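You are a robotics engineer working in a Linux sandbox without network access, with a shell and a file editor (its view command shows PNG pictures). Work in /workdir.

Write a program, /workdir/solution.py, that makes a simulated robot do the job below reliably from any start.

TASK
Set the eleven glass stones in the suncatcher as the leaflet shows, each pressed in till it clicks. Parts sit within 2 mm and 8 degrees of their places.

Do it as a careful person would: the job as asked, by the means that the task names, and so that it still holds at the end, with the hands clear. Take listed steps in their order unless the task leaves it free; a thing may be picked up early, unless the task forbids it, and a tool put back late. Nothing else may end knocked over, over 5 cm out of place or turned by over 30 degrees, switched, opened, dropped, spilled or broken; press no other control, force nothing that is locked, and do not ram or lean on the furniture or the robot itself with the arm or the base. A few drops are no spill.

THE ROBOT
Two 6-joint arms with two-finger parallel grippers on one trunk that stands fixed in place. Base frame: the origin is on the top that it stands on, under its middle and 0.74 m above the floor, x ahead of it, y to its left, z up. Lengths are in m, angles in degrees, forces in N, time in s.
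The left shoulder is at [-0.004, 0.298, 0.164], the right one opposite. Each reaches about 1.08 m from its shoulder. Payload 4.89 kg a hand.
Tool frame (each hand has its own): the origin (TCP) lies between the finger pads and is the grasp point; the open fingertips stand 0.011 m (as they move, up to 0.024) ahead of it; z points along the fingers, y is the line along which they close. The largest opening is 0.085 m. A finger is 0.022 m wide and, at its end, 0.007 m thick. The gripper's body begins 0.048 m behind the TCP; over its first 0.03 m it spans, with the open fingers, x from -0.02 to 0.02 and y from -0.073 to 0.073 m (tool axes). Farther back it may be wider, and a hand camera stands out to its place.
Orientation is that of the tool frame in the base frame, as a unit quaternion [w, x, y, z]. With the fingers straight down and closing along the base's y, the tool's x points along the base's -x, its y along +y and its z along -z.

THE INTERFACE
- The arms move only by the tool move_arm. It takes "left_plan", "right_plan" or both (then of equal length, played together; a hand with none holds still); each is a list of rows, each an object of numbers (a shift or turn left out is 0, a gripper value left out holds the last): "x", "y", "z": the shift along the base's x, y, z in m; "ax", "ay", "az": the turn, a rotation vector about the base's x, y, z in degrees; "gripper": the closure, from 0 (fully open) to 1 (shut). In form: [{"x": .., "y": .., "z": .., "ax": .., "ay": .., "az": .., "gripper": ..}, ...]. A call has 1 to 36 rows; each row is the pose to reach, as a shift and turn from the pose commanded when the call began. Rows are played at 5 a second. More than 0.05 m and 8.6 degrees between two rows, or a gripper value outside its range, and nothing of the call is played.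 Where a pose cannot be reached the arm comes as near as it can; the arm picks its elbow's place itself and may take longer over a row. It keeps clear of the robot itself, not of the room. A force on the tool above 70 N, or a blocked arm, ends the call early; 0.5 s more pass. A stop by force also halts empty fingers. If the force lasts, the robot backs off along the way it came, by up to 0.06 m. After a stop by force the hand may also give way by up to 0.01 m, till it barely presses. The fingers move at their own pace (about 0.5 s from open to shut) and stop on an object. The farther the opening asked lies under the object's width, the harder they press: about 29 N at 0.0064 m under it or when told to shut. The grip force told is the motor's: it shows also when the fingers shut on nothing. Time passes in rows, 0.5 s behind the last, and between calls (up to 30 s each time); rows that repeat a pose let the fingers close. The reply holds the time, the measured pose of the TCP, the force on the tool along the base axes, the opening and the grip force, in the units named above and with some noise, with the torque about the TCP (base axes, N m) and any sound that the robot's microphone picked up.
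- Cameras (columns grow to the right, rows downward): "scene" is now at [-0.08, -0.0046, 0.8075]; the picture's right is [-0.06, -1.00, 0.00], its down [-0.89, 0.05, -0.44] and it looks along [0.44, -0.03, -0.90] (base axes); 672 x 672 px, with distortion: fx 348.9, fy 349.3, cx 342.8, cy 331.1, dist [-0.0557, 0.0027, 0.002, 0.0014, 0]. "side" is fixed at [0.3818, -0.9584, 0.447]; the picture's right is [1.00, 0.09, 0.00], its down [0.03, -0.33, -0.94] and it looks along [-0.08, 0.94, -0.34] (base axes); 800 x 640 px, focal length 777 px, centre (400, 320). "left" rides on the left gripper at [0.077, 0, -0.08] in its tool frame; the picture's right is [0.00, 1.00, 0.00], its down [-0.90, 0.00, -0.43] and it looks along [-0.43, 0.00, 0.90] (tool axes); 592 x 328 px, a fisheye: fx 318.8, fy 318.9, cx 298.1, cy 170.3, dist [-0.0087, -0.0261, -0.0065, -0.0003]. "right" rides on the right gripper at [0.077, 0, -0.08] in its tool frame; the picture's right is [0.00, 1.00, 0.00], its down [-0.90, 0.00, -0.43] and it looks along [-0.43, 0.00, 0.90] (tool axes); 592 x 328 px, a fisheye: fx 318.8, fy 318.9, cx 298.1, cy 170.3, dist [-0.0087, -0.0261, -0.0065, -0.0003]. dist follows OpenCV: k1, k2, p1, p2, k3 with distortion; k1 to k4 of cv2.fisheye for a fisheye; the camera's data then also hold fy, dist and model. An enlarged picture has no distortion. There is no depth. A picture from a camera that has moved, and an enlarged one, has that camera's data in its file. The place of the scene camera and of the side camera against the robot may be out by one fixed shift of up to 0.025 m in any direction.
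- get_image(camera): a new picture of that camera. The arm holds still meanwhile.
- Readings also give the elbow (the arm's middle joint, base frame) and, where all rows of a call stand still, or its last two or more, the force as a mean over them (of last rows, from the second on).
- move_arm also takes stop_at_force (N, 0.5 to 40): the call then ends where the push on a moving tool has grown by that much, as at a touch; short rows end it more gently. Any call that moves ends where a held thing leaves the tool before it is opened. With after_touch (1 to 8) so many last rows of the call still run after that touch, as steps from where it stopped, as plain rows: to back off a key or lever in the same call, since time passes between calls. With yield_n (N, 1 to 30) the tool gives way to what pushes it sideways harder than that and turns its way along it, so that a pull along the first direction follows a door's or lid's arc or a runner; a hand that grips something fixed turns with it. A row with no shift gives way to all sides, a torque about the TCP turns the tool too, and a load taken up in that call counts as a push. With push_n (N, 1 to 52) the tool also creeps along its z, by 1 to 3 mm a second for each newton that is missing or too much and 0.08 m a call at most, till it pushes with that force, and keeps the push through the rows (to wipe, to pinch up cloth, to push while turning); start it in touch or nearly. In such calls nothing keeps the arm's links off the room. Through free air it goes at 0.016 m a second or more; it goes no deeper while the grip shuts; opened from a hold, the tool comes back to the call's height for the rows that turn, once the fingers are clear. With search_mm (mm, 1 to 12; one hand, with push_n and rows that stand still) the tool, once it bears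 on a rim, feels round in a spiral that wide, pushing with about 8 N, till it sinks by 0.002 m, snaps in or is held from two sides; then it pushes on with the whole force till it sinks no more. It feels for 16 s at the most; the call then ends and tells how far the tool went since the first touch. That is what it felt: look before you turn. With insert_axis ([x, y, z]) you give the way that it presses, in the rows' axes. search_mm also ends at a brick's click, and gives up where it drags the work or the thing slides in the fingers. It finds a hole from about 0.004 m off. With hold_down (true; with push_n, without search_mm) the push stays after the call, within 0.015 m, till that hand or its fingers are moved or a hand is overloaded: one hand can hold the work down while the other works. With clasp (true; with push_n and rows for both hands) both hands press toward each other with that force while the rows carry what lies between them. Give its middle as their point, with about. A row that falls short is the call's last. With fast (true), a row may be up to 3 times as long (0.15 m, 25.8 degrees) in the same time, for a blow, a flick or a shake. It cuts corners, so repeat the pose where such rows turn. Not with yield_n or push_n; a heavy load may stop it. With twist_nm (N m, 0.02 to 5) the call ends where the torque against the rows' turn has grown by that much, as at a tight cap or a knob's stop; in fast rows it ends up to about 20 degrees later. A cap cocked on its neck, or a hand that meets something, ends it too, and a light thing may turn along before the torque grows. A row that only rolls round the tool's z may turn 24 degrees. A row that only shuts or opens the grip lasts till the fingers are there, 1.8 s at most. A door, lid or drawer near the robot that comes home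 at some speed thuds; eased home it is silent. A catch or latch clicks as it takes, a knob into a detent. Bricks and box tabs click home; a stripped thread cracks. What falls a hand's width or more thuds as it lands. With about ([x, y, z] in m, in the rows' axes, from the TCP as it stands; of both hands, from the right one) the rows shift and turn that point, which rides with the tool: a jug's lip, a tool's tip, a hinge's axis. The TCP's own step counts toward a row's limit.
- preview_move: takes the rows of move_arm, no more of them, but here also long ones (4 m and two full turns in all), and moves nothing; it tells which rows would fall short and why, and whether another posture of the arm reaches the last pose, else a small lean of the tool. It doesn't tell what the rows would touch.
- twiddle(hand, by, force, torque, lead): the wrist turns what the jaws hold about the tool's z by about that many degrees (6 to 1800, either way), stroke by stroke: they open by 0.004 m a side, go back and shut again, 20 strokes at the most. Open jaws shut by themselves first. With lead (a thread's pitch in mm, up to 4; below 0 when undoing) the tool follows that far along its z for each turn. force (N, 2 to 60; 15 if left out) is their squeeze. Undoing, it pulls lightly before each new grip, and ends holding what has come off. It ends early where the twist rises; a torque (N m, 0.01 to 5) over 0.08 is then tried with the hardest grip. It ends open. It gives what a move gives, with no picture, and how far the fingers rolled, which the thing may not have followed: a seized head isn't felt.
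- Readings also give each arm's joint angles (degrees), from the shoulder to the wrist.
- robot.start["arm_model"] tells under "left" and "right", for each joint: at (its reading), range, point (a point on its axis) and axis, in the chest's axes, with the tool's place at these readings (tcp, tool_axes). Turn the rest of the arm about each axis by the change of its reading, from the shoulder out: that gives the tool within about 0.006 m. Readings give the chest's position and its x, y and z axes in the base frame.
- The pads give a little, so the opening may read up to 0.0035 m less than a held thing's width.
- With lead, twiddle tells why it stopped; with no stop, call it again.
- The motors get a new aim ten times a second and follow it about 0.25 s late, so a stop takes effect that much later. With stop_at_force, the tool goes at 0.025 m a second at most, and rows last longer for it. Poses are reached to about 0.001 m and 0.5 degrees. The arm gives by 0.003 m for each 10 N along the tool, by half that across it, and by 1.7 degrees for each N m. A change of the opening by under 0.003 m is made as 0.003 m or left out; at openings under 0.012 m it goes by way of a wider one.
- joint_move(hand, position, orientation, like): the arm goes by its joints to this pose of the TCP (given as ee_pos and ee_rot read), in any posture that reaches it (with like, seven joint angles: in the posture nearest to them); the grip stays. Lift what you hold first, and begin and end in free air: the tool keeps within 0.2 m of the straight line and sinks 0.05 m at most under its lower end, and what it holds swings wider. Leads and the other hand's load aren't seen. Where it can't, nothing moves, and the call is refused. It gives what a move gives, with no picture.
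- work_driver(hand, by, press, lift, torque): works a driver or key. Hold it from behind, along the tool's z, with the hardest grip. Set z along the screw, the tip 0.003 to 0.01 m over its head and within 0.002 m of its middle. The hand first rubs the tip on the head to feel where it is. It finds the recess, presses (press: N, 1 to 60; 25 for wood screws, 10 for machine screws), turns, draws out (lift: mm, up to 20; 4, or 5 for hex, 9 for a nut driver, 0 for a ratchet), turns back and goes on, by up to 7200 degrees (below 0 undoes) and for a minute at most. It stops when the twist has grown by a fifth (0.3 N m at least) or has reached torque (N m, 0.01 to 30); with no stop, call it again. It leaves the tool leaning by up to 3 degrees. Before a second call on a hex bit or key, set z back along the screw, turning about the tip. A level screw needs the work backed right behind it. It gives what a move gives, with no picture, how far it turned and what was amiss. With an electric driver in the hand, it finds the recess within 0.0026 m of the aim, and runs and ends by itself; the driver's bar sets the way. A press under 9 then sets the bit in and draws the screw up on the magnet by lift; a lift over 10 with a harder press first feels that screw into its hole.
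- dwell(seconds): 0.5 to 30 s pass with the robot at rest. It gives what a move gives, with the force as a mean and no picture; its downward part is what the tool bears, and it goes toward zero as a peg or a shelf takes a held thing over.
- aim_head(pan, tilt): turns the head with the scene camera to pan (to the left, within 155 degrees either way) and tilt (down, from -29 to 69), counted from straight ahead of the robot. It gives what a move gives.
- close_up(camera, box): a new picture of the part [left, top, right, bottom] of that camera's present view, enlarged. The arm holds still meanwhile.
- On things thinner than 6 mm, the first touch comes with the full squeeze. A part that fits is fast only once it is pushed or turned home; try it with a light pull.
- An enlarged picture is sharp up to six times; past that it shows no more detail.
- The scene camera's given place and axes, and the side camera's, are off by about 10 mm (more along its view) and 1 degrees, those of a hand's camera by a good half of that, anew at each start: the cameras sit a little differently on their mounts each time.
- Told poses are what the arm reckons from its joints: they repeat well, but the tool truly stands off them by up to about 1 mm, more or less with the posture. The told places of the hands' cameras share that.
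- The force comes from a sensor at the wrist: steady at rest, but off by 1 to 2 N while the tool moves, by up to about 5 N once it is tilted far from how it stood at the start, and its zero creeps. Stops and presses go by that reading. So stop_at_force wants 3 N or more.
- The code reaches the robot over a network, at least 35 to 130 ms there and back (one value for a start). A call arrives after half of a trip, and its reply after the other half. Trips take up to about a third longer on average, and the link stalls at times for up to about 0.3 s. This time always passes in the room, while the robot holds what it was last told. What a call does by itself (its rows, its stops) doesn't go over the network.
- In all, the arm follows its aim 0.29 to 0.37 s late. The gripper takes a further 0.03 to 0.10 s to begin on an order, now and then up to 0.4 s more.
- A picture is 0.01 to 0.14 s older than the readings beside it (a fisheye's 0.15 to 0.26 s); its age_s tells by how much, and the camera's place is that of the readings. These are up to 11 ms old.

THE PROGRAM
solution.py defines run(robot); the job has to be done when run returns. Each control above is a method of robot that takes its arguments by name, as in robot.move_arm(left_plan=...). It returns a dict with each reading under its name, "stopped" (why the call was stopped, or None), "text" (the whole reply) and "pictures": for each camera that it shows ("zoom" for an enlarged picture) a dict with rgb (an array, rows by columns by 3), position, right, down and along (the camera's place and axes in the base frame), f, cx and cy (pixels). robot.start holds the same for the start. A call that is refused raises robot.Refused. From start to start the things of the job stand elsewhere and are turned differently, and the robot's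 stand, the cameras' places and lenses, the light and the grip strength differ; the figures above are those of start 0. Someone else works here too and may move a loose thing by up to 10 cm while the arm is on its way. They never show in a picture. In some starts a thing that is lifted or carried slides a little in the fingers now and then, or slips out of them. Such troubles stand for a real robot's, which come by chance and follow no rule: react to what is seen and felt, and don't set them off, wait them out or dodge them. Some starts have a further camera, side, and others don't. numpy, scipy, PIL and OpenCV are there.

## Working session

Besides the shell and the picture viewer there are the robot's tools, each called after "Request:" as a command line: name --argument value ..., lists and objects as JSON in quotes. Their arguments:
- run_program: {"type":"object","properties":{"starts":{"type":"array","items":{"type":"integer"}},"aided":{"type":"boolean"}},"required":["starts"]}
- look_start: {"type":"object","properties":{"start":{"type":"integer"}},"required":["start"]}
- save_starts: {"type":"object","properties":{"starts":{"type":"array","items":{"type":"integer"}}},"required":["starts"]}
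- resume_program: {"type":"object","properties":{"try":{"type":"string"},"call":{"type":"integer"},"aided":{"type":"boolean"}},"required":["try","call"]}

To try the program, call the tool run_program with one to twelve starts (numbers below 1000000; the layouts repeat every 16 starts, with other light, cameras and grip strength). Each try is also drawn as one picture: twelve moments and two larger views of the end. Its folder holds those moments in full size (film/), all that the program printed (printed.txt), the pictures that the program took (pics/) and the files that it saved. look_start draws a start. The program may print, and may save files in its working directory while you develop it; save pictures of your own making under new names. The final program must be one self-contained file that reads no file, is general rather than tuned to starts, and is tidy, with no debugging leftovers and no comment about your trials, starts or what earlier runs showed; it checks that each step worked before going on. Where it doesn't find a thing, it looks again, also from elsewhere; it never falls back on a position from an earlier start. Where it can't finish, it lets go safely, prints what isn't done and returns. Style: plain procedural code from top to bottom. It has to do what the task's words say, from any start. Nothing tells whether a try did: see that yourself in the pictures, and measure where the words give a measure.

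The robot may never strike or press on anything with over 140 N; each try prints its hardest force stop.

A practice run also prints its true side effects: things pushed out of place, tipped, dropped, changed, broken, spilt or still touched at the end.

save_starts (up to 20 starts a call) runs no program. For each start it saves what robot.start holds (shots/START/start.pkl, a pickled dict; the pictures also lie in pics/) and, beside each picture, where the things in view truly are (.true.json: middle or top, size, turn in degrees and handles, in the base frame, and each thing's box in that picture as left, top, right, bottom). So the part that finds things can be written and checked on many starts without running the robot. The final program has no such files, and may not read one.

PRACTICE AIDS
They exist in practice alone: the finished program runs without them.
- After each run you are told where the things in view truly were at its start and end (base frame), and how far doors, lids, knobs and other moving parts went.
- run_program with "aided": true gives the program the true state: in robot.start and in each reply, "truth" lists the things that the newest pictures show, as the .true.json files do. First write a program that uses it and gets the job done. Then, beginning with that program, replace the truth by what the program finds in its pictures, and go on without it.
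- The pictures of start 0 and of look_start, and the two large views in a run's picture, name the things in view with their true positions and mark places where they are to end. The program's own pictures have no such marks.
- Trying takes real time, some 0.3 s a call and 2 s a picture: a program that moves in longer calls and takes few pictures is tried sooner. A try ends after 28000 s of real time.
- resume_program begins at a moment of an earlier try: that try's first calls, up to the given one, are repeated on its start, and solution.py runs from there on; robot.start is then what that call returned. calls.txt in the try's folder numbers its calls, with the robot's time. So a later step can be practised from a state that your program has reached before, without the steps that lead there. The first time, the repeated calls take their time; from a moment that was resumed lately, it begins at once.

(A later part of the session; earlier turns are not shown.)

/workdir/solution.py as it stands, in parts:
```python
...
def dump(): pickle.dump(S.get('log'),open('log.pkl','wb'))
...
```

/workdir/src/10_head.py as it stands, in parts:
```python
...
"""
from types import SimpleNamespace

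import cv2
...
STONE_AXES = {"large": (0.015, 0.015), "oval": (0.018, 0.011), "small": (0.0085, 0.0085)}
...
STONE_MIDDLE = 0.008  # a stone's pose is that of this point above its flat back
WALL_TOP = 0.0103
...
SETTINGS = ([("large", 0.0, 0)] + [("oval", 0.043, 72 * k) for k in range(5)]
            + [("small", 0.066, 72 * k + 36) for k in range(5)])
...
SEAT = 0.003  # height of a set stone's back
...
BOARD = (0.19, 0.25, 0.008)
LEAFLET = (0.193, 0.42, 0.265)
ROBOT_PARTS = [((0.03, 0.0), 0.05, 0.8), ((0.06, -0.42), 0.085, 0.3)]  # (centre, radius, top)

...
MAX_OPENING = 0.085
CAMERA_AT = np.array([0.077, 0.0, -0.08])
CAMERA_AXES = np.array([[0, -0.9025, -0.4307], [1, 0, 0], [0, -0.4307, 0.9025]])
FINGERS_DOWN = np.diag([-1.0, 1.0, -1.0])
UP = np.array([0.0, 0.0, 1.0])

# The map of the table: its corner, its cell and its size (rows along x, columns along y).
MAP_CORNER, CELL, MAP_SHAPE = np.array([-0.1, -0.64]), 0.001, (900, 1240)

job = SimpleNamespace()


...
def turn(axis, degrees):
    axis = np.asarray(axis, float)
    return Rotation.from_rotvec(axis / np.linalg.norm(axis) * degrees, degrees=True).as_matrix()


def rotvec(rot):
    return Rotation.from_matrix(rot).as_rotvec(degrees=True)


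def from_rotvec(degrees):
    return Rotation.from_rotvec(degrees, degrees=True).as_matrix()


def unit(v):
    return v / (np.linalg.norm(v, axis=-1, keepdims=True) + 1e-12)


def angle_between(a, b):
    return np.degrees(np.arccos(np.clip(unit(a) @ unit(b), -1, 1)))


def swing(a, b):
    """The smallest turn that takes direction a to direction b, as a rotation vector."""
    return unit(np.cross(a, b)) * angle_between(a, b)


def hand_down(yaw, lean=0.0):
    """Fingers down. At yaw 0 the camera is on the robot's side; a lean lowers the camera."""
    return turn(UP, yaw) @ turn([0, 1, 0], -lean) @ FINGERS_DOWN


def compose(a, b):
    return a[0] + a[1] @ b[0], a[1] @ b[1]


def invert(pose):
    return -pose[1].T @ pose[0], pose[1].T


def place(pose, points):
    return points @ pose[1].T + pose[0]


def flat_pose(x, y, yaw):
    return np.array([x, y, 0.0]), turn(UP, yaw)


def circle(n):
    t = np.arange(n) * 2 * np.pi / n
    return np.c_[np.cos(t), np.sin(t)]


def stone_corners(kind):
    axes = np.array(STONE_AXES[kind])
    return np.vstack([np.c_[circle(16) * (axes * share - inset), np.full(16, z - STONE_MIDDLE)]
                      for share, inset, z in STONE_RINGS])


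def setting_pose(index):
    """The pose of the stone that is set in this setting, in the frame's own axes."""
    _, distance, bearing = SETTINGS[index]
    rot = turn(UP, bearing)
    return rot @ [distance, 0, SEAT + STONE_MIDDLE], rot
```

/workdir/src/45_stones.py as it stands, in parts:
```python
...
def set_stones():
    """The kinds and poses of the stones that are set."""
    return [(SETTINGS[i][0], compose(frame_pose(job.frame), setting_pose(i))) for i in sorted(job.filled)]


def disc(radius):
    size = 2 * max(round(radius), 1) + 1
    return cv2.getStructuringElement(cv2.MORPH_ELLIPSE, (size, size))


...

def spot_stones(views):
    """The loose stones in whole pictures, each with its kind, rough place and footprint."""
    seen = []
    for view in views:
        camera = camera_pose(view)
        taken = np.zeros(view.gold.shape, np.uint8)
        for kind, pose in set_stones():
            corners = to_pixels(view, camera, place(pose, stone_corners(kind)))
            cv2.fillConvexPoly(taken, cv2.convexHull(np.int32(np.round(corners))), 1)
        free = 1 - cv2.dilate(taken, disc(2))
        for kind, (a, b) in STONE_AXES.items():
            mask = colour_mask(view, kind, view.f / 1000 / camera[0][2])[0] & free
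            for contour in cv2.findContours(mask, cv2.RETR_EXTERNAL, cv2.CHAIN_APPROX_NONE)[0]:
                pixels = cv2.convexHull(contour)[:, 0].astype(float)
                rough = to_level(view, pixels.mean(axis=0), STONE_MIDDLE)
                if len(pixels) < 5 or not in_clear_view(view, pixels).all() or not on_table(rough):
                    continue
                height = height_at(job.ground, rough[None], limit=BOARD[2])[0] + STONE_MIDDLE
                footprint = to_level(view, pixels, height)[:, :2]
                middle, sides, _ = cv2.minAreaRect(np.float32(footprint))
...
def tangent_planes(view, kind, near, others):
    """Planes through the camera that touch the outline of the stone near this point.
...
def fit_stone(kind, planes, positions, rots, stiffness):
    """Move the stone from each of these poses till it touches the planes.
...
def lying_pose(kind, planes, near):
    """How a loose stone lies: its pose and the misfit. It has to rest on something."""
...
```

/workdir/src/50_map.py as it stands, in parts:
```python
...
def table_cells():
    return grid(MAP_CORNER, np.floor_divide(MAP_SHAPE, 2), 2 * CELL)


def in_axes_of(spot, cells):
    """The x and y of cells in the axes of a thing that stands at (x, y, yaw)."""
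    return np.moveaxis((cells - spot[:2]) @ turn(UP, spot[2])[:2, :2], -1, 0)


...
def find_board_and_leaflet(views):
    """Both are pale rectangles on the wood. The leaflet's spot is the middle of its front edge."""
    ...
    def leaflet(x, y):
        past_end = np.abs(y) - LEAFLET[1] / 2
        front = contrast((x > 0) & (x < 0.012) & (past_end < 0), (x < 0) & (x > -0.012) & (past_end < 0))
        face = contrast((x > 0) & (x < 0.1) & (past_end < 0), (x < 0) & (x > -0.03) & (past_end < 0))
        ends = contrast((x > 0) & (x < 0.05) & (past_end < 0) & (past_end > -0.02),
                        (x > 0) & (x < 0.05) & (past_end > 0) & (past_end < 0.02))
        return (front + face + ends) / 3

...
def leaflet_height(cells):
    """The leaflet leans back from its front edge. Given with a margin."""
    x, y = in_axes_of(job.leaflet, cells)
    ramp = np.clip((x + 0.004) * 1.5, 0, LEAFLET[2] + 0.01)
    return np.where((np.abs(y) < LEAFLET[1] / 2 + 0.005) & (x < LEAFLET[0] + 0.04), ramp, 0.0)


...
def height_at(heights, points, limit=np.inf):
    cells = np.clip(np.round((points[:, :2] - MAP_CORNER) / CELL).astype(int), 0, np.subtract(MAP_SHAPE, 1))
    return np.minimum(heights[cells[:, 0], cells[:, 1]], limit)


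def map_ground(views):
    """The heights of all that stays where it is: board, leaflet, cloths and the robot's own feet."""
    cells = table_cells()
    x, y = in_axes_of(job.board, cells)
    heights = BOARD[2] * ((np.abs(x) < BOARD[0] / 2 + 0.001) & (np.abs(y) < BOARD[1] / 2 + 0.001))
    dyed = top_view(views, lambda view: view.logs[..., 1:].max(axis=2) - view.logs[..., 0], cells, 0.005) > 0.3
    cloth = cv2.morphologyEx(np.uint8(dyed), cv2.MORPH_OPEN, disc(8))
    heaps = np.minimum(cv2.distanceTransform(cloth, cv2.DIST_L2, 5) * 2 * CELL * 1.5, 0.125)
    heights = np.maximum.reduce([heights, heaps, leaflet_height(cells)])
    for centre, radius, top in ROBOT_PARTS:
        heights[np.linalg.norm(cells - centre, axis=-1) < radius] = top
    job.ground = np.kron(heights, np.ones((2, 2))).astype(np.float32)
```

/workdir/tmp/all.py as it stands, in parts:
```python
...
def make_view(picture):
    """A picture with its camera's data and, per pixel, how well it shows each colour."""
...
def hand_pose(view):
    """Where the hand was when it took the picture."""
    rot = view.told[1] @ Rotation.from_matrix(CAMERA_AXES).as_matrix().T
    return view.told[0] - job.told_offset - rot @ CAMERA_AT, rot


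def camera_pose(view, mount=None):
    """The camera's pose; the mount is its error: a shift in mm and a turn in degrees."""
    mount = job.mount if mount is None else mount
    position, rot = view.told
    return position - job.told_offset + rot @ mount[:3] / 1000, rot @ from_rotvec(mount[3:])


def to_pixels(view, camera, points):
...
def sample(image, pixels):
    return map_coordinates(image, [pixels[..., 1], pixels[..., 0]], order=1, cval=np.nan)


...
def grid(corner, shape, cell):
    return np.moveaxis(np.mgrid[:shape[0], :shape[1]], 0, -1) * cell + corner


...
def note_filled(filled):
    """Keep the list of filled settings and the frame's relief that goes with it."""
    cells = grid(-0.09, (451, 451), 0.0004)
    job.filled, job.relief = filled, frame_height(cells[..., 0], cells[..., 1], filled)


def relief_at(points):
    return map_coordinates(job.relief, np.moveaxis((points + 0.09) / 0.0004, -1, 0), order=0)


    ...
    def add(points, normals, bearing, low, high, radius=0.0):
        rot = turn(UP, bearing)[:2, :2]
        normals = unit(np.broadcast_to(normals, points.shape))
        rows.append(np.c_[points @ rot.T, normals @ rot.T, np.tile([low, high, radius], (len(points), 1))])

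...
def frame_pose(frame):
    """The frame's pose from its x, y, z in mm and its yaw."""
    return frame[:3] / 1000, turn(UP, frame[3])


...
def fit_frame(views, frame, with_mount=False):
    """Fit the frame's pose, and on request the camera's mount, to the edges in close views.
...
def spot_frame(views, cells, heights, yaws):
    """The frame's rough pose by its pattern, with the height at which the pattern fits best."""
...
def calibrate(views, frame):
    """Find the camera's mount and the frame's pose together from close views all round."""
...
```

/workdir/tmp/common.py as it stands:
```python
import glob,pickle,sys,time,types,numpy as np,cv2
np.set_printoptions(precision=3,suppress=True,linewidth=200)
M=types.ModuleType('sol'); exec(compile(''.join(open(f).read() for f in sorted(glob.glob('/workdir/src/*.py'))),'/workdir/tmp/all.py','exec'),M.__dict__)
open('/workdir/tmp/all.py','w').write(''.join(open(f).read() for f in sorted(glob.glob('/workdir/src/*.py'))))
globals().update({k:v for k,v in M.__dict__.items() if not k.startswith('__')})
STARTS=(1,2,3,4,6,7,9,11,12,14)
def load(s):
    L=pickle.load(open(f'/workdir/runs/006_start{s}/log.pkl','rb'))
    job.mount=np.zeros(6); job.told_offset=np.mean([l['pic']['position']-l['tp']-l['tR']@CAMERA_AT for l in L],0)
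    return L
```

```bash
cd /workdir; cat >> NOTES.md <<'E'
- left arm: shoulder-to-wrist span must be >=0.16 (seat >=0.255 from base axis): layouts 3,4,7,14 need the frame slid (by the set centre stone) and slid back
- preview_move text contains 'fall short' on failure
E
python3 - <<'E'
def sub(f,a,b):
    s=open(f).read(); assert s.count(a)==1,(f,a,s.count(a)); open(f,'w').write(s.replace(a,b))
sub('src/10_head.py','((0.03, 0.0), 0.05, 0.8)','((0.005, 0.0), 0.055, 0.8)')
sub('src/10_head.py','from types import SimpleNamespace\n','from functools import lru_cache\nfrom types import SimpleNamespace\n')
sub('src/10_head.py','''UP = np.array([0.0, 0.0, 1.0])
''','''FINGER_HALF = 0.011
UP = np.array([0.0, 0.0, 1.0])

# The left arm: where its first two axes meet, its wrist's three lengths, and how near to and
# far from the shoulder the wrist may come.
SHOULDER = np.array([0.06, 0.42, 0.164])
WRIST = (0.242, 0.1, 0.134)
SPAN = (0.168, 0.8)
''')
sub('src/10_head.py','''job = SimpleNamespace()
''','''job = SimpleNamespace()  # the robot and all that is known so far


class Setback(Exception):
    """A step did not work out. The program looks again and tries anew."""
''')
sub('src/10_head.py','''def flat_pose(x, y, yaw):
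    return np.array([x, y, 0.0]), turn(UP, yaw)
''','''def shifted(pose, by):
    return pose[0] + by, pose[1]
''')
sub('src/50_map.py','''    heights = np.maximum.reduce([heights, heaps, leaflet_height(cells)])
''','''    wall = 0.28 * (cells[..., 0] > job.leaflet[0] + LEAFLET[0] + 0.01)
    heights = np.maximum.reduce([heights, heaps, wall, leaflet_height(cells)])
''')
sub('src/50_map.py','board, leaflet, cloths and','board, leaflet, wall, cloths and')
E
cat >> src/50_map.py <<'E'

def obstacles(without=None, with_frame=True):
    """The ground with the frame and the loose stones on it."""
    heights = job.ground.copy()
    if with_frame and job.frame is not None:
        first = np.round((job.frame[:2] / 1000 - 0.09 - MAP_CORNER) / CELL).astype(int)
        patch = heights[first[0]:first[0] + 180, first[1]:first[1] + 180]
        x, y = in_axes_of(job.frame[[0, 1, 3]] / [1000, 1000, 1], grid(MAP_CORNER + first * CELL, patch.shape, CELL))
        np.maximum(patch, relief_at(np.dstack([x, y])), out=patch)
    stones = np.zeros_like(heights)
    for stone in job.stones:
        if stone is not without:
            corners = np.int32(np.round((stone.footprint - MAP_CORNER) / CELL))[:, ::-1]
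            cv2.fillConvexPoly(stones, cv2.convexHull(np.ascontiguousarray(corners)), stone.at[2] + 0.011)
    return np.maximum(heights, stones)


# ---------------------------------------------------------------- room for the arm

def tip_ahead(opening):
    """How far the fingertips stand ahead of the TCP."""
    return np.interp(opening, [0, 0.017, 0.03, 0.045, 0.06, 0.085], [0.024, 0.0243, 0.0235, 0.0218, 0.0188, 0.011])


def box_points(xs, ys, zs, step):
    ticks = [np.linspace(low, high, int(np.ceil((high - low) / step)) + 1) for low, high in (xs, ys, zs)]
    points = np.stack(np.meshgrid(*ticks, indexing="ij"), axis=-1)
    surface = np.ones(points.shape[:3], bool)
    surface[1:-1, 1:-1, 1:-1] = False
    return points[surface]


@lru_cache(maxsize=None)
def hand_points(opening, margin):
    """The hand's surface in the tool frame, widened by a margin that is larger further back."""
    tip, pad, wide, more = tip_ahead(opening), opening / 2, FINGER_HALF + margin, 2.5 * margin
    half = np.vstack([
        box_points((-wide, wide), (pad, pad + 0.0075 + margin), (tip - 0.007, tip), 0.003),
        box_points((-wide, wide), (pad, pad + 0.0145 + margin), (tip - 0.037, tip - 0.012), 0.005),
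        box_points((-0.016 - margin, 0.016 + margin), (0, pad + 0.03 + more), (-0.045, tip - 0.037), 0.009),
        box_points((-0.02 - more, 0.02 + more), (0, 0.073 + more), (-0.1, -0.04), 0.014)])
    body = np.vstack([np.c_[circle(16) * (0.039 + more), np.full(16, z)] for z in np.arange(-0.078, -0.22, -0.02)])
    plug = box_points((-0.055 - more, -0.03), (-0.02, 0.02), (-0.125, -0.083 + margin), 0.012)
    camera = box_points((-0.014 - more, 0.014 + more), (-0.008 - more, 0.02), (-0.035, -0.007 + more), 0.01)
    return np.vstack([half, half * [1, -1, 1], body, plug, place((CAMERA_AT, CAMERA_AXES), camera)])


def arm_posture(pose):
    """The arm's heading, the roll of its last joint, its span and the middles of its wrist's housings."""
    position, rot = pose
    third = position - WRIST[0] * rot[:, 2]
    out = third - SHOULDER
    heading = np.degrees(np.arctan2(out[1], out[0]) + np.arcsin(min(WRIST[2] / np.hypot(*out[:2]), 1)))
    left = turn(UP, heading)[:, 1]
    ahead = unit(np.cross(rot[:, 2], left))
    second = third - WRIST[1] * ahead
    first = second + WRIST[2] * left
    roll = np.degrees(np.arctan2(ahead @ rot[:, 1], -ahead @ rot[:, 0]))
    return heading, roll, np.linalg.norm(first - SHOULDER), np.array([first, second, third])


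def intrusion(pose, heights, opening, margin):
    """How deep hand and wrist would reach into the map; infinite where the arm can't take the pose."""
    _, roll, span, housings = arm_posture(pose)
    if abs(roll) > 165 or not SPAN[0] < span < SPAN[1]:
        return np.inf
    bowl = np.vstack([np.c_[circle(10) * radius, np.full(10, -depth)] for radius, depth in ((0.065, 0.02), (0.035, 0.06))])
    points = np.vstack([place(pose, hand_points(round(opening, 3), margin)), *(housings[:, None] + bowl)])
    return (height_at(heights, points) - points[:, 2]).max()


def yaw_and_tilt(pose):
    """The hand's yaw, counted as its last joint can turn, and its tilt as a rotation vector."""
    tilt = swing(-UP, pose[1][:, 2])
    level = from_rotvec(-tilt) @ pose[1] @ FINGERS_DOWN
    heading = arm_posture(pose)[0]
    return np.r_[heading + (np.degrees(np.arctan2(level[1, 0], level[0, 0])) - heading + 180) % 360 - 180, tilt]


def between(start, goal, step):
    """Poses along the straight way, the goal being the last."""
    a, b = yaw_and_tilt(start), yaw_and_tilt(goal)
    count = int(max(np.linalg.norm(goal[0] - start[0]) / step, (abs(b[0] - a[0]) + np.linalg.norm(b[1:] - a[1:])) / 8)) + 1
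    poses = []
    for share in np.arange(1, count + 1) / count:
        angles = a + share * (b - a)
        poses.append((start[0] + share * (goal[0] - start[0]), from_rotvec(angles[1:]) @ hand_down(angles[0])))
    return poses


def route(goal):
    """The way to a pose: up as far as is needed, across, and down. None if there is no way."""
    start, heights = job.aim["left"], obstacles()
    step = 0.02 if job.held else 0.04
    for level in (0, 0.055, 0.07, 0.09, 0.12, 0.16, 0.2, 0.26, 0.32):
        up, over = [shifted(pose, UP * max(level - pose[0][2], 0)) for pose in (start, goal)]
        if all(intrusion(pose, heights, job.opening, 0.008) < -0.012 for pose in [up] + between(up, over, 0.015)):
            legs = [(start, up), (up, over), (over, goal)]
            return [pose for a, b in legs if a[0] is not b[0] and (a is up or abs(a[0][2] - b[0][2]) > 0.0005)
                    for pose in between(a, b, step) + [b]]
    return None

E
cat > src/60_moves.py <<'E'

# ---------------------------------------------------------------- moving

def measured(hand="left"):
    w, x, y, z = job.reading[hand + "_ee_rot"]
    return np.array(job.reading[hand + "_ee_pos"]), Rotation.from_quat([x, y, z, w]).as_matrix()


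def rows_for(poses, hand):
    start, rows, last = job.aim[hand], [], np.zeros(3)
    for position, rot in poses:
        short = rotvec(rot @ start[1].T)
        last = min(short, short - 360 * unit(short), key=lambda vector: np.linalg.norm(vector - last))
        rows.append(dict(zip(("x", "y", "z", "ax", "ay", "az"), np.r_[position - start[0], last].tolist())))
    return rows


def take_in(reply):
    job.reading = reply
    job.snapped |= any(line.startswith("heard") and "snap" in line for line in reply["text"].splitlines())


def play(poses, hand="left", **options):
    """Move through the poses. Tells whether the move was stopped on the way."""
    for first in range(0, len(poses), 36):
        part = poses[first:first + 36]
        take_in(job.robot.move_arm(**{hand + "_plan": rows_for(part, hand)}, **options))
        stopped = job.reading["stopped"]
        job.aim[hand] = measured(hand) if stopped else part[-1]
        if job.held and job.reading["left_grip_width"] < job.held.width - 0.004:
            job.held = None
            raise Setback("the stone slipped out of the fingers")
        if stopped:
            return True
    return False


def arrived(hand="left"):
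    (position, rot), (aim, aim_rot) = measured(hand), job.aim[hand]
    if np.linalg.norm(position - aim) < 0.004 and np.linalg.norm(rotvec(rot @ aim_rot.T)) < 3:
        return True
    job.aim[hand] = position, rot
    return False


def follow(poses, hand="left"):
    """Move through free air and come to rest."""
    if play(poses + poses[-1:] * 2, hand) or not arrived(hand):
        raise Setback(f"the {hand} hand did not get to where it was sent")


def glide(by, step=0.01):
    """A straight move from where the hand is."""
    follow(between(job.aim["left"], shifted(job.aim["left"], by), step))


def feel(by, force, step=0.004):
    """A straight move that ends at a touch. Tells whether there was one."""
    poses = between(job.aim["left"], shifted(job.aim["left"], by), step)
    return play(poses + poses[-1:], stop_at_force=force)


def can_go(*goals):
    """Whether there is a way to the first pose and the robot can go on from there to the others."""
    poses = route(goals[0])
    if poses is None:
        return False
    poses = poses[:-1:len(poses) // 25 + 1] + list(goals)
    return "fall short" not in job.robot.preview_move(left_plan=rows_for(poses, "left"))["text"]


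def travel(goal):
    poses = route(goal)
    if poses is None:
        raise Setback("no free way for the hand")
    follow(poses)


def settle(goal):
    """Take out the small error with which the arm stops."""
    position, rot = measured()
    aim, aim_rot = job.aim["left"]
    follow([(aim + goal[0] - position, goal[1] @ rot.T @ aim_rot)])


def set_opening(opening):
    job.opening = min(opening, MAX_OPENING)
    take_in(job.robot.move_arm(left_plan=[{"gripper": 1 - job.opening / MAX_OPENING}]))


def whole_view():
    view = make_view(job.robot.get_image(camera="left")["pictures"]["left"])
    job.told_offsets.append(view.told[0] - place(measured(), CAMERA_AT))
    job.told_offset = np.mean(job.told_offsets[:10], axis=0)
    job.lens = view
    return view


def close_view(point, radius):
    """An enlarged picture of what lies within this radius of the point."""
    position, rot = compose(measured(), (CAMERA_AT, CAMERA_AXES))
    camera = position + rot @ job.mount[:3] / 1000, rot @ from_rotvec(job.mount[3:])
    middle = np.clip(to_pixels(job.lens, camera, point), 20, job.lens.size - 20)
    half = job.lens.f * radius / np.linalg.norm(point - camera[0])
    box = np.r_[np.maximum(middle - half, 0), np.minimum(middle + half, job.lens.size)]
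    return make_view(job.robot.close_up(camera="left", box=[int(v) for v in box])["pictures"]["zoom"])


def clear_the_hands():
    """Lift both hands above everything, and swing the right arm out of the left one's way."""
    for hand in ("left", "right"):
        start = job.aim[hand]
        follow([shifted(start, UP * (SAFE_HEIGHT - start[0][2]) * share / 5) for share in range(1, 6)], hand)
    poses, (position, rot) = [], job.aim["right"]
    for bearing, radius in ((-20, 0.4), (-50, 0.4), (-80, 0.4), (-110, 0.4), (-110, 0.55)):
        goal = np.r_[SHOULDER[:2] * [1, -1], SAFE_HEIGHT] + turn(UP, bearing) @ [radius, 0, 0]
        change = rotvec(hand_down(bearing) @ rot.T)
        count = int(max(np.linalg.norm(goal - position) / 0.04, np.linalg.norm(change) / 8)) + 1
        poses += [(position + (goal - position) * k / count, from_rotvec(change * k / count) @ rot)
                  for k in range(1, count + 1)]
        position, rot = poses[-1]
    follow(poses, "right")

E
cat > src/70_look.py <<'E'

# ---------------------------------------------------------------- looking

def sweep():
    """Whole pictures along the table from high up, each time from another side."""
    x, yaw, ys = SWEEPS[job.sweeps % len(SWEEPS)]
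    job.sweeps += 1
    if job.aim["left"][0][2] < SAFE_HEIGHT - 0.03:
        travel((np.array([x, 0.0, SAFE_HEIGHT]), hand_down(yaw)))
    views = []
    for y in ys:
        follow(between(job.aim["left"], (np.array([x, y, SAFE_HEIGHT - 0.02]), hand_down(yaw)), 0.04))
        views.append(whole_view())
    return views


def frame_views(middle, stances):
    """Close views of the frame, each from as low as there is room for."""
    views = []
    for yaw, height, lean in stances:
        for more in (0, 0.03, 0.06, 0.1):
            pose = np.r_[middle[:2], height + more], hand_down(yaw, lean)
            if intrusion(pose, obstacles(), job.opening, 0.008) < -0.02 and can_go(pose):
                travel(pose)
                views.append(close_view(np.r_[middle[:2], 0], 0.1))
                break
    if not views:
        raise Setback("no room to look at the frame")
    return views


def first_survey():
    """Find the board, the leaflet and the frame, calibrate the camera and list the stones."""
    job.frame, job.mount = None, np.zeros(6)
    views = sweep()
    if min(find_board_and_leaflet(views)) < 0.25:
        raise Setback("the board or the leaflet was not seen")
    map_ground(views)
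    score, frame = spot_frame(views, table_cells(), (-0.01, 0, 0.01), np.arange(0, 72, 3))
    if score < 0.35:
        raise Setback("the frame was not seen")
    stances = [(-90, 0.13, 0), (-170, 0.11, 0), (-80, 0.09, -22), (10, 0.11, 0), (-30, 0.06, 0)]
    close = frame_views(frame / 1000, stances)
    frame, share = calibrate(close, frame)
    if len(close) < 4 or share < FRAME_SEEN:
        raise Setback("the camera could not be calibrated on the frame")
    job.frame = frame
    find_board_and_leaflet(views)
    map_ground(views)
    job.stones = spot_stones(views)


def survey():
    """Look the table over again: the frame or the stones may have been moved."""
    views = sweep()
    last_board, last_leaflet = job.board, job.leaflet
    if min(find_board_and_leaflet(views)) < 0.35:
        job.board, job.leaflet = last_board, last_leaflet
    map_ground(views)
    yaws = job.frame[3] + (np.arange(-180, 180, 3) if len(job.filled) > 1 else np.arange(-36, 36, 3))
    _, frame = spot_frame(views, table_cells(), (0,), yaws)
    close = frame_views(frame / 1000, [(-60, 0.13, 0)])
    frame, share = fit_frame(close, fit_frame(close, frame)[0])
    if share < FRAME_SEEN:
        raise Setback("the frame was not seen")
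    job.frame = frame
    job.stones = spot_stones(views, close)


def neighbours(kind, without=None):
    """The places of the other stones of this colour."""
    return ([stone.at for stone in job.stones if stone.kind == kind and stone is not without]
            + [pose[0] for name, pose in set_stones() if name == kind])


def stone_planes(stone):
    planes = tangent_planes(close_view(stone.at, 0.036), stone.kind, stone.at, neighbours(stone.kind, stone))
    if planes is None:
        raise Setback(f"the {stone.kind} stone is not where it was seen")
    return planes


def examine(stone):
    """Look at a loose stone aslant from two sides. Gives its pose and the planes that touch it."""
    heights, options = obstacles(without=stone), []
    foot = stone.at + np.c_[circle(12) * STONE_AXES[stone.kind][1], np.full(12, 0.002 - STONE_MIDDLE)]
    for yaw in range(-180, 180, 15):
        for offset in ([-0.045, 0, 0.058], [-0.02, 0, 0.075], [-0.05, 0, 0.11]):
            pose = stone.at - hand_down(yaw) @ offset, hand_down(yaw)
            if intrusion(pose, heights, job.opening, 0.008) < -0.012:
                sight = foot + np.linspace(0, 1, 80)[:, None, None] * (place(pose, CAMERA_AT) - foot)
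                hidden = (height_at(heights, sight.reshape(-1, 3)) > sight[..., 2].ravel()).reshape(80, -1)
                cost = 3 * hidden.any(axis=0).mean() + 10 * offset[2] + 0.3 * job.dice.random() * job.setbacks
                options.append((cost, yaw, pose))
                break
    planes, yaws = [], []
    while len(planes) < 2:
        if not options:
            raise Setback(f"no room to look at the {stone.kind} stone")
        now = yaw_and_tilt(job.aim["left"])[0]
        options.sort(key=lambda option: option[0] + abs(yaw_and_tilt(option[2])[0] - now) / 400
                     + sum(3 * np.cos(np.radians(option[1] - yaw)) ** 2 for yaw in yaws))
        _, yaw, pose = options.pop(0)
        if can_go(pose):
            travel(pose)
            planes.append(stone_planes(stone))
            yaws.append(yaw)
    planes = np.vstack(planes)
    pose, misfit = lying_pose(stone.kind, planes, stone.at)
    if misfit > STONE_MISFIT:
        raise Setback(f"what lies there does not look like the {stone.kind} stone")
    stone.at = pose[0]
    return pose, planes


def check_held(view):
    """Measure anew how the stone sits in the fingers."""
    held, hand = job.held, hand_pose(view)
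    planes = tangent_planes(view, held.kind, place(hand, held.pose[0]), neighbours(held.kind))
    if planes is None:
        return False
    planes = np.c_[planes[:, :3] @ hand[1], planes[:, 3] - planes[:, :3] @ hand[0]]
    stiffness = np.diag([0.05, 10, 2, 2, 0.03, 2])
    positions, rots, misfits = fit_stone(held.kind, planes, held.pose[0][None], held.pose[1][None], stiffness)
    if misfits[0] < STONE_MISFIT:
        held.pose = positions[0], rots[0]
    return misfits[0] < STONE_MISFIT

E
cat > src/80_handle.py <<'E'

# ---------------------------------------------------------------- handling a stone

def pad_corners(width):
    return np.array([[x, 0, tip_ahead(width)] for x in (-FINGER_HALF, FINGER_HALF)])


def tips_above_back(held):
    """How far the fingertips stay above the plane of the stone's back."""
    return place(invert(held.pose), pad_corners(held.width))[:, 2].min() + STONE_MIDDLE


def ready_to_set(held):
    """Whether the stone can go into a setting as it is held."""
    across = held.kind != "oval" or abs(held.pose[1][1, 1]) > 0.9
    return across and angle_between(held.pose[1][:, 2], -UP) < 14 and tips_above_back(held) > 0.0028


def set_down_options(held):
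    """For each lean of the hand: how bad it is to put the stone down so, and the TCP's height.

    Dome up is best; from nearly so the stone rights itself. Else it is laid on its side,
    from where one more turn does it. The fingertips may reach the table before the stone.
    """
    leans = np.radians(LEANS)
    up = np.c_[-np.sin(leans), np.zeros(len(leans)), -np.cos(leans)]
    tilts = np.degrees(np.arccos(np.clip(up @ held.pose[1][:, 2], -1, 1)))
    stone_low = (place(held.pose, stone_corners(held.kind)) @ up.T).min(axis=0)
    low = np.minimum(stone_low, (pad_corners(held.width) @ up.T).min(axis=0))
    costs = np.interp(tilts, [0, 10, 22, 35, 60, 80, 90, 100, 115, 160, 180], [0, 0.1, 0.4, 1.6, 2.4, 1.7, 1.5, 1.9, 4, 3.4, 3])
    return costs + np.interp(stone_low - low, [0, 0.003, 0.006], [0, 0.25, 2]) + np.abs(LEANS) / 250, -low


def grasp_options(kind, pose):
    """Ways to hold a stone that lies so, each with its cost, best first."""
    rot, (a, b) = pose[1], STONE_AXES[kind]
    level = np.cross(rot[2], UP)
    first = np.degrees(np.arctan2(level[1], level[0])) if kind != "oval" else 0
    wall = np.outer(np.linspace(0.0005, WALL_TOP, 20) - STONE_MIDDLE, UP)
    options = []
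    for spin in first + np.arange(0, 360, 90 if kind == "oval" else 22.5):
        width = 2 * (a if spin % 180 == 90 else b)
        for pitch in range(-180, 180, 5):
            hand = turn(UP, spin + (90 if kind != "oval" else 0)) @ hand_down(0, pitch)
            lean = angle_between(rot @ hand[:, 2], -UP)
            if lean > max(LEANS) + 6:
                continue
            straight = pitch == 0 and (kind != "oval" or width == 2 * b)
            if not straight and abs((rot @ hand)[2, 1]) > 0.3:
                continue
            depths = (0.0035, 0.0025) if straight else np.arange(-0.002, 0.0075, 0.0015)
            for depth in depths:
                for aside in (0, -0.003, 0.003, -0.006, 0.006):
                    held = SimpleNamespace(kind=kind, width=width,
                                           pose=(np.array([aside, 0, tip_ahead(width) - depth]), hand.T))
                    points = place(held.pose, wall)
                    touch = np.mean((np.abs(points[:, 0]) < FINGER_HALF - 0.001) & (points[:, 2] < tip_ahead(width)))
                    if touch < 0.35:
                        continue
                    cost = 0 if straight else 2 + set_down_options(held)[0].min()
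                    options.append((cost + 1.5 * max(0.7 - touch, 0) + 30 * abs(aside) + lean / 200, held))
    return sorted(options, key=lambda option: option[0])


def plan_grasp(stone, pose):
    """The best grasp that there is room for: how it holds the stone, and the opening to come with."""
    heights, now = obstacles(without=stone), yaw_and_tilt(job.aim["left"])[0]
    found = []
    for cost, held in grasp_options(stone.kind, pose):
        if len(found) >= 12 and cost > sorted(item[0] for item in found)[11]:
            break
        hand = compose(pose, invert(held.pose))
        for more, slack, margin in ((0, 0.009, 0.004), (0.3, 0.007, 0.0015), (0.9, 0.004, 0.0)):
            if intrusion(hand, heights, held.width + slack, margin) < -0.0005:
                more += abs(yaw_and_tilt(hand)[0] - now) / 1000 + 0.15 * job.dice.random() * job.setbacks
                found.append((cost + more, held, held.width + slack))
                break
    for _, held, opening in sorted(found, key=lambda item: item[0])[:12]:
        hand = compose(pose, invert(held.pose))
        if can_go(shifted(hand, -APPROACH * hand[1][:, 2]), hand):
            return held, opening
    raise Setback(f"no room to take the {stone.kind} stone")


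def grasp(stone, pose, planes=None):
    """Go to the stone, make sure that it is still there, and close the fingers on it."""
    set_opening(2 * STONE_AXES[stone.kind][0] + 0.02)
    held, opening = plan_grasp(stone, pose)
    hand = compose(pose, invert(held.pose))
    travel(shifted(hand, -APPROACH * hand[1][:, 2]))
    if planes is not None:
        positions, rots, misfits = fit_stone(stone.kind, np.vstack([planes, stone_planes(stone)]),
                                             pose[0][None], pose[1][None], np.diag([0, 0, 0, 5, 5, 5]))
        if misfits[0] > STONE_MISFIT or np.linalg.norm(positions[0] - pose[0]) > 0.002:
            raise Setback(f"the {stone.kind} stone has moved")
        pose = positions[0], pose[1]
        hand = compose(pose, invert(held.pose))
    set_opening(opening)
    settle(shifted(hand, -APPROACH * hand[1][:, 2]))
    if feel(APPROACH * hand[1][:, 2], 5) and np.linalg.norm(measured()[0] - hand[0]) > 0.0012:
        glide(-APPROACH * hand[1][:, 2])
        raise Setback(f"the fingers met something beside the {stone.kind} stone")
    middle = place(invert(measured()), pose[0])
    held.pose = middle * [1, 0, 1], held.pose[1]
    set_opening(0)
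    if abs(job.reading["left_grip_width"] - held.width) > 0.003:
        set_opening(opening)
        glide(-APPROACH * hand[1][:, 2])
        raise Setback(f"the fingers did not close on the {stone.kind} stone as they should")
    job.held, job.opening = held, held.width


def release():
    """Open a little and draw the fingers back."""
    width, job.held = job.held.width, None
    set_opening(width + 0.007)
    glide(-APPROACH * job.aim["left"][1][:, 2])


def pick_up(stone):
    set_opening(0.07)
    grasp(stone, *examine(stone))
    job.stones = [other for other in job.stones if other is not stone]
    glide(0.035 * UP, 0.005)
    if not check_held(close_view(place(measured(), job.held.pose[0]), 0.03)):
        raise Setback(f"the {stone.kind} stone does not sit in the fingers as it should")


def free_spots(heights):
    """Level places with room all round, the roomiest first."""
    coarse = heights[::2, ::2]
    uneven = cv2.morphologyEx(coarse, cv2.MORPH_GRADIENT, disc(1)) > 0
    level = cv2.distanceTransform(np.uint8(~uneven & (coarse < BOARD[2] + 0.001)), cv2.DIST_L2, 5) * 2 * CELL
    open_air = cv2.distanceTransform(np.uint8(coarse < 0.06), cv2.DIST_L2, 5) * 2 * CELL
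    points = np.dstack([table_cells(), coarse])
    reach = np.linalg.norm(points[..., :2] - SHOULDER[:2], axis=-1)
    usable = (level > 0.022) & (points[..., 0] > 0.12) & (np.abs(points[..., 1]) < 0.32) & (np.abs(reach - 0.55) < 0.2)
    merit = (np.minimum(level, 0.06) * 2 + np.minimum(open_air, 0.2) - 0.3 * np.abs(reach - 0.55)
             - 0.1 * np.linalg.norm(points - job.aim["left"][0], axis=-1))
    keep = np.s_[::8, ::8]
    return points[keep][usable[keep]][np.argsort(-merit[keep][usable[keep]])]


def put_down():
    """Put the held stone on a free spot, turned as far toward dome up as the hand can lean."""
    held, heights = job.held, obstacles()
    costs, lifts = set_down_options(held)
    now, found = yaw_and_tilt(job.aim["left"])[0], []
    for rank, spot in enumerate(free_spots(heights)[:25]):
        for k in np.argsort(costs)[:4]:
            for yaw in range(-180, 180, 30):
                rot = hand_down(yaw, LEANS[k])
                hand = spot - rot @ held.pose[0] * [1, 1, 0] + lifts[k] * UP, rot
                if intrusion(shifted(hand, 0.005 * UP), heights, held.width + 0.007, 0.003) < 0:
                    found.append((costs[k] + rank / 100 + abs(yaw_and_tilt(hand)[0] - now) / 2000, hand))
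    for _, hand in sorted(found, key=lambda item: item[0])[:20]:
        if can_go(shifted(hand, 0.02 * UP), hand):
            break
    else:
        raise Setback("no free spot to put the stone down")
    travel(shifted(hand, 0.02 * UP))
    if feel(-0.024 * UP, 4, 0.002):
        glide(0.0007 * UP)
    pose = compose(measured(), held.pose)
    release()
    at = np.r_[pose[0][:2], height_at(job.ground, pose[0][None])[0] + STONE_MIDDLE]
    job.stones.append(SimpleNamespace(kind=held.kind, at=at, footprint=at[:2] + circle(12) * STONE_AXES[held.kind][0]))
    return job.stones[-1]

E
cat > src/90_main.py <<'E'

# ---------------------------------------------------------------- setting a stone

def hand_over_setting(index, spin):
    """The hand's pose that puts the held stone into the setting, turned by spin."""
    seat = compose(frame_pose(job.frame), setting_pose(index))
    return compose((seat[0], turn(UP, spin) @ seat[1]), invert(job.held.pose))


def choose_spin(index):
    heights, now, found = obstacles(), yaw_and_tilt(job.aim["left"])[0], []
    for spin in range(0, 360, 180 if job.held.kind == "oval" else 15):
        hand = shifted(hand_over_setting(index, spin), 0.003 * UP)
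        for cost, margin in ((0, 0.004), (1, 0.0015), (2, 0.0)):
            if intrusion(hand, heights, job.held.width + 0.007, margin) < 0:
                toward_middle = unit((job.frame[:3] / 1000 - hand[0]) * [1, 1, 0]) @ hand[1][:, 0]
                found.append((cost + abs(yaw_and_tilt(hand)[0] - now) / 400 - 0.3 * toward_middle * (index > 0), spin))
                break
    for _, spin in sorted(found)[:8]:
        hand = hand_over_setting(index, spin)
        if can_go(shifted(hand, HOVER * UP), hand):
            return spin
    raise Setback("no room for the hand at the setting")


def back_height():
    """How high the held stone's back is above its seat."""
    return place(measured(), place(job.held.pose, -STONE_MIDDLE * UP))[2] - SEAT - job.frame[2] / 1000


def set_held_stone(index):
    """Line the stone up over its setting by sight, lower it in and press. Tells whether it snapped."""
    spin = choose_spin(index)
    job.snapped = False
    for attempt in range(4):
        travel(shifted(hand_over_setting(index, spin), HOVER * UP))
        view = close_view(place(measured(), job.held.pose[0]) - 0.02 * UP, 0.07)
        frame, share = fit_frame([view], job.frame)
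        if share < FRAME_SEEN:
            raise Setback("the frame is not where it was")
        job.frame = frame
        check_held(view)
        if not ready_to_set(job.held):
            put_down()
            return False
        hand = hand_over_setting(index, spin)
        follow(between(job.aim["left"], shifted(hand, 0.008 * UP), 0.006))
        settle(shifted(hand, 0.007 * UP))
        feel(-0.011 * UP, 5, 0.002)
        if back_height() < 0.0024:
            feel(-0.014 * UP, PRESS, 0.002)
            break
        glide(0.012 * UP)
    else:
        raise Setback("the stone did not go into its setting")
    release()
    if not job.snapped:
        press_from_above(index, hand[1])
    if not job.snapped:
        raise Setback("the stone did not snap in")
    return True


def press_from_above(index, rot):
    """Press on the stone's top with the shut fingertips."""
    top = compose(frame_pose(job.frame), setting_pose(index))[0] + STONE_MIDDLE * UP
    set_opening(0)
    travel((top + (tip_ahead(0) + 0.008) * UP, hand_down(yaw_and_tilt((top, rot))[0])))
    feel(-0.024 * UP, PRESS + 12, 0.002)
    glide(0.03 * UP)


def next_stone(kind):
    """The loose stone of this kind that has the most room, or after a setback any of them."""
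    def room(stone):
        gaps = [np.linalg.norm(other.at - stone.at) for other in job.stones if other is not stone]
        return min(gaps + [0.06]) + 0.1 * job.dice.random() * job.setbacks

    stones = [stone for stone in job.stones if stone.kind == kind]
    if not stones:
        raise Setback(f"no loose {kind} stone was seen")
    return max(stones, key=room)


def fill(index):
    """Bring one stone into this setting, turning it dome up first where that is needed."""
    stone = next_stone(SETTINGS[index][0])
    for _ in range(6):
        pick_up(stone)
        if not ready_to_set(job.held):
            stone = put_down()
        elif set_held_stone(index):
            note_filled(job.filled | {index})
            return
        else:
            stone = job.stones[-1]
    raise Setback("the stone could not be turned dome up")


def shift_for_reach():
    """The least shift of the frame over free table that brings all its settings within reach."""
    heights, rim = obstacles(with_frame=False), np.c_[circle(200) * 0.098, np.zeros(200)]
    seats = np.array([place(frame_pose(job.frame), setting_pose(i)[0]) for i in range(len(SETTINGS)) if i not in job.filled])
    for distance in np.arange(0, 0.12, 0.005):
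        for direction in circle(36):
            shift = np.r_[direction * distance, 0]
            spans = [arm_posture((seat + shift + 0.02 * UP, FINGERS_DOWN))[2] for seat in seats]
            swept = np.vstack([job.frame[:3] / 1000 + rim + shift * share for share in np.linspace(0.2, 1, 9)])
            if not distance and min(spans) > SPAN[0] + 0.002:
                return shift
            if min(spans) > SPAN[0] + 0.007 and height_at(heights, swept).max() == 0:
                return shift
    raise Setback("no room to bring the frame within reach")


def slide_frame(shift):
    """Slide the frame along the table by its centre stone."""
    kind, pose = set_stones()[0]
    filled = job.filled
    note_filled(filled - {0})
    try:
        grasp(SimpleNamespace(kind=kind), pose)
    finally:
        note_filled(filled)
    job.held = None
    blocked = feel(shift, 12)
    job.frame[:2] = 1000 * (pose[0] + shift)[:2]
    set_opening(job.opening + 0.007)
    glide(APPROACH * UP)
    frame, share = fit_frame(frame_views(job.frame / 1000, [(-60, 0.1, 0)]), job.frame)
    if blocked or share < FRAME_SEEN:
        raise Setback("the frame did not slide as it should")
    job.frame = frame


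def bring_within_reach():
    shift = shift_for_reach()
    if shift.any():
        start = job.frame.copy()
        slide_frame(shift)
        job.slid += (job.frame - start)[:3] / 1000 * [1, 1, 0]


def slide_back():
    if np.linalg.norm(job.slid) > 0.02:
        slide_frame(-job.slid)
        job.slid = np.zeros(3)


def check_all():
    """Look at the finished piece: each setting has to hold its stone."""
    set_opening(MAX_OPENING)
    views = frame_views(job.frame / 1000, [(-60, 0.13, 0)])
    frame, share = fit_frame(views, job.frame)
    if share < FRAME_SEEN:
        raise Setback("the frame is not where it was")
    job.frame, missing = frame, set()
    for index, (kind, pose) in zip(sorted(job.filled), set_stones()):
        rim = place(pose, stone_corners(kind)[32:48] * [0.8, 0.8, 1])
        if np.mean(sample(views[0].colour[kind], to_pixels(views[0], camera_pose(views[0]), rim)) > 0) < 0.6:
            missing.add(index)
    if missing:
        note_filled(job.filled - missing)
        raise Setback("a setting is empty")


def next_step():
    """Do the next thing that is to be done. Tells whether the job is finished."""
    empty = [index for index in range(len(SETTINGS)) if index not in job.filled]
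    if not empty:
        slide_back()
        check_all()
        return True
    if job.filled:
        bring_within_reach()
    fill(empty[0])
    print(f"Set stone {empty[0] + 1} of {len(SETTINGS)} ({SETTINGS[empty[0]][0]}).")
    return False


def recover():
    """After a setback: get clear, put down what is held and look the table over."""
    if job.aim["left"][0][2] < 0.07:
        glide(0.03 * UP)
    if job.held:
        put_down()
    set_opening(0.05)
    if job.frame is None:
        first_survey()
    else:
        survey()


def leave():
    """End with empty hands, clear of everything."""
    try:
        if job.held:
            put_down()
    except (Setback, job.robot.Refused):
        if job.held:
            feel(-0.15 * UP, 4)
            release()
    position, rot = job.aim["left"]
    play(between((position, rot), (np.r_[position[:2], max(position[2], 0.2)], rot), 0.03))


def run(robot):
    vars(job).clear()
    vars(job).update(robot=robot, reading=robot.start, opening=MAX_OPENING, held=None, snapped=False,
                     frame=None, stones=[], slid=np.zeros(3), told_offsets=[], told_offset=np.zeros(3),
                     sweeps=0, setbacks=0, dice=np.random.default_rng(0))
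    job.aim = {hand: measured(hand) for hand in ("left", "right")}
    note_filled(set())
    clear_the_hands()
    finished, unsure = False, True
    for _ in range(80):
        try:
            if unsure:
                recover()
                unsure = False
            finished = next_step()
            job.setbacks = 0
        except (Setback, robot.Refused) as setback:
            print(f"Setback: {setback}.")
            job.setbacks, unsure = job.setbacks + 1, True
        if finished or job.setbacks >= 10:
            break
    leave()
    empty = [SETTINGS[index][0] for index in range(len(SETTINGS)) if index not in job.filled]
    if finished:
        print("All eleven stones are set.")
    else:
        print("Not done: " + (f"still to set: {', '.join(empty)}." if empty else "the last check did not pass."))
E
python3 - <<'E'
def sub(f,a,b):
    s=open(f).read(); assert s.count(a)==1,(f,a,s.count(a)); open(f,'w').write(s.replace(a,b))
sub('/workdir/src/10_head.py','''# The map of the table''','''# How the hand works.
SAFE_HEIGHT = 0.34  # of the TCP, above all that stands on the table
SWEEPS = [(0.3, -90, (0.24, 0.1, -0.04, -0.18, -0.3)),  # rows of survey pictures as (x, yaw, ys)
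          (0.24, -90, (0.27, 0.14, 0.01, -0.12, -0.25)),
          (0.34, 90, (0.2, 0.07, -0.06, -0.19, -0.3))]
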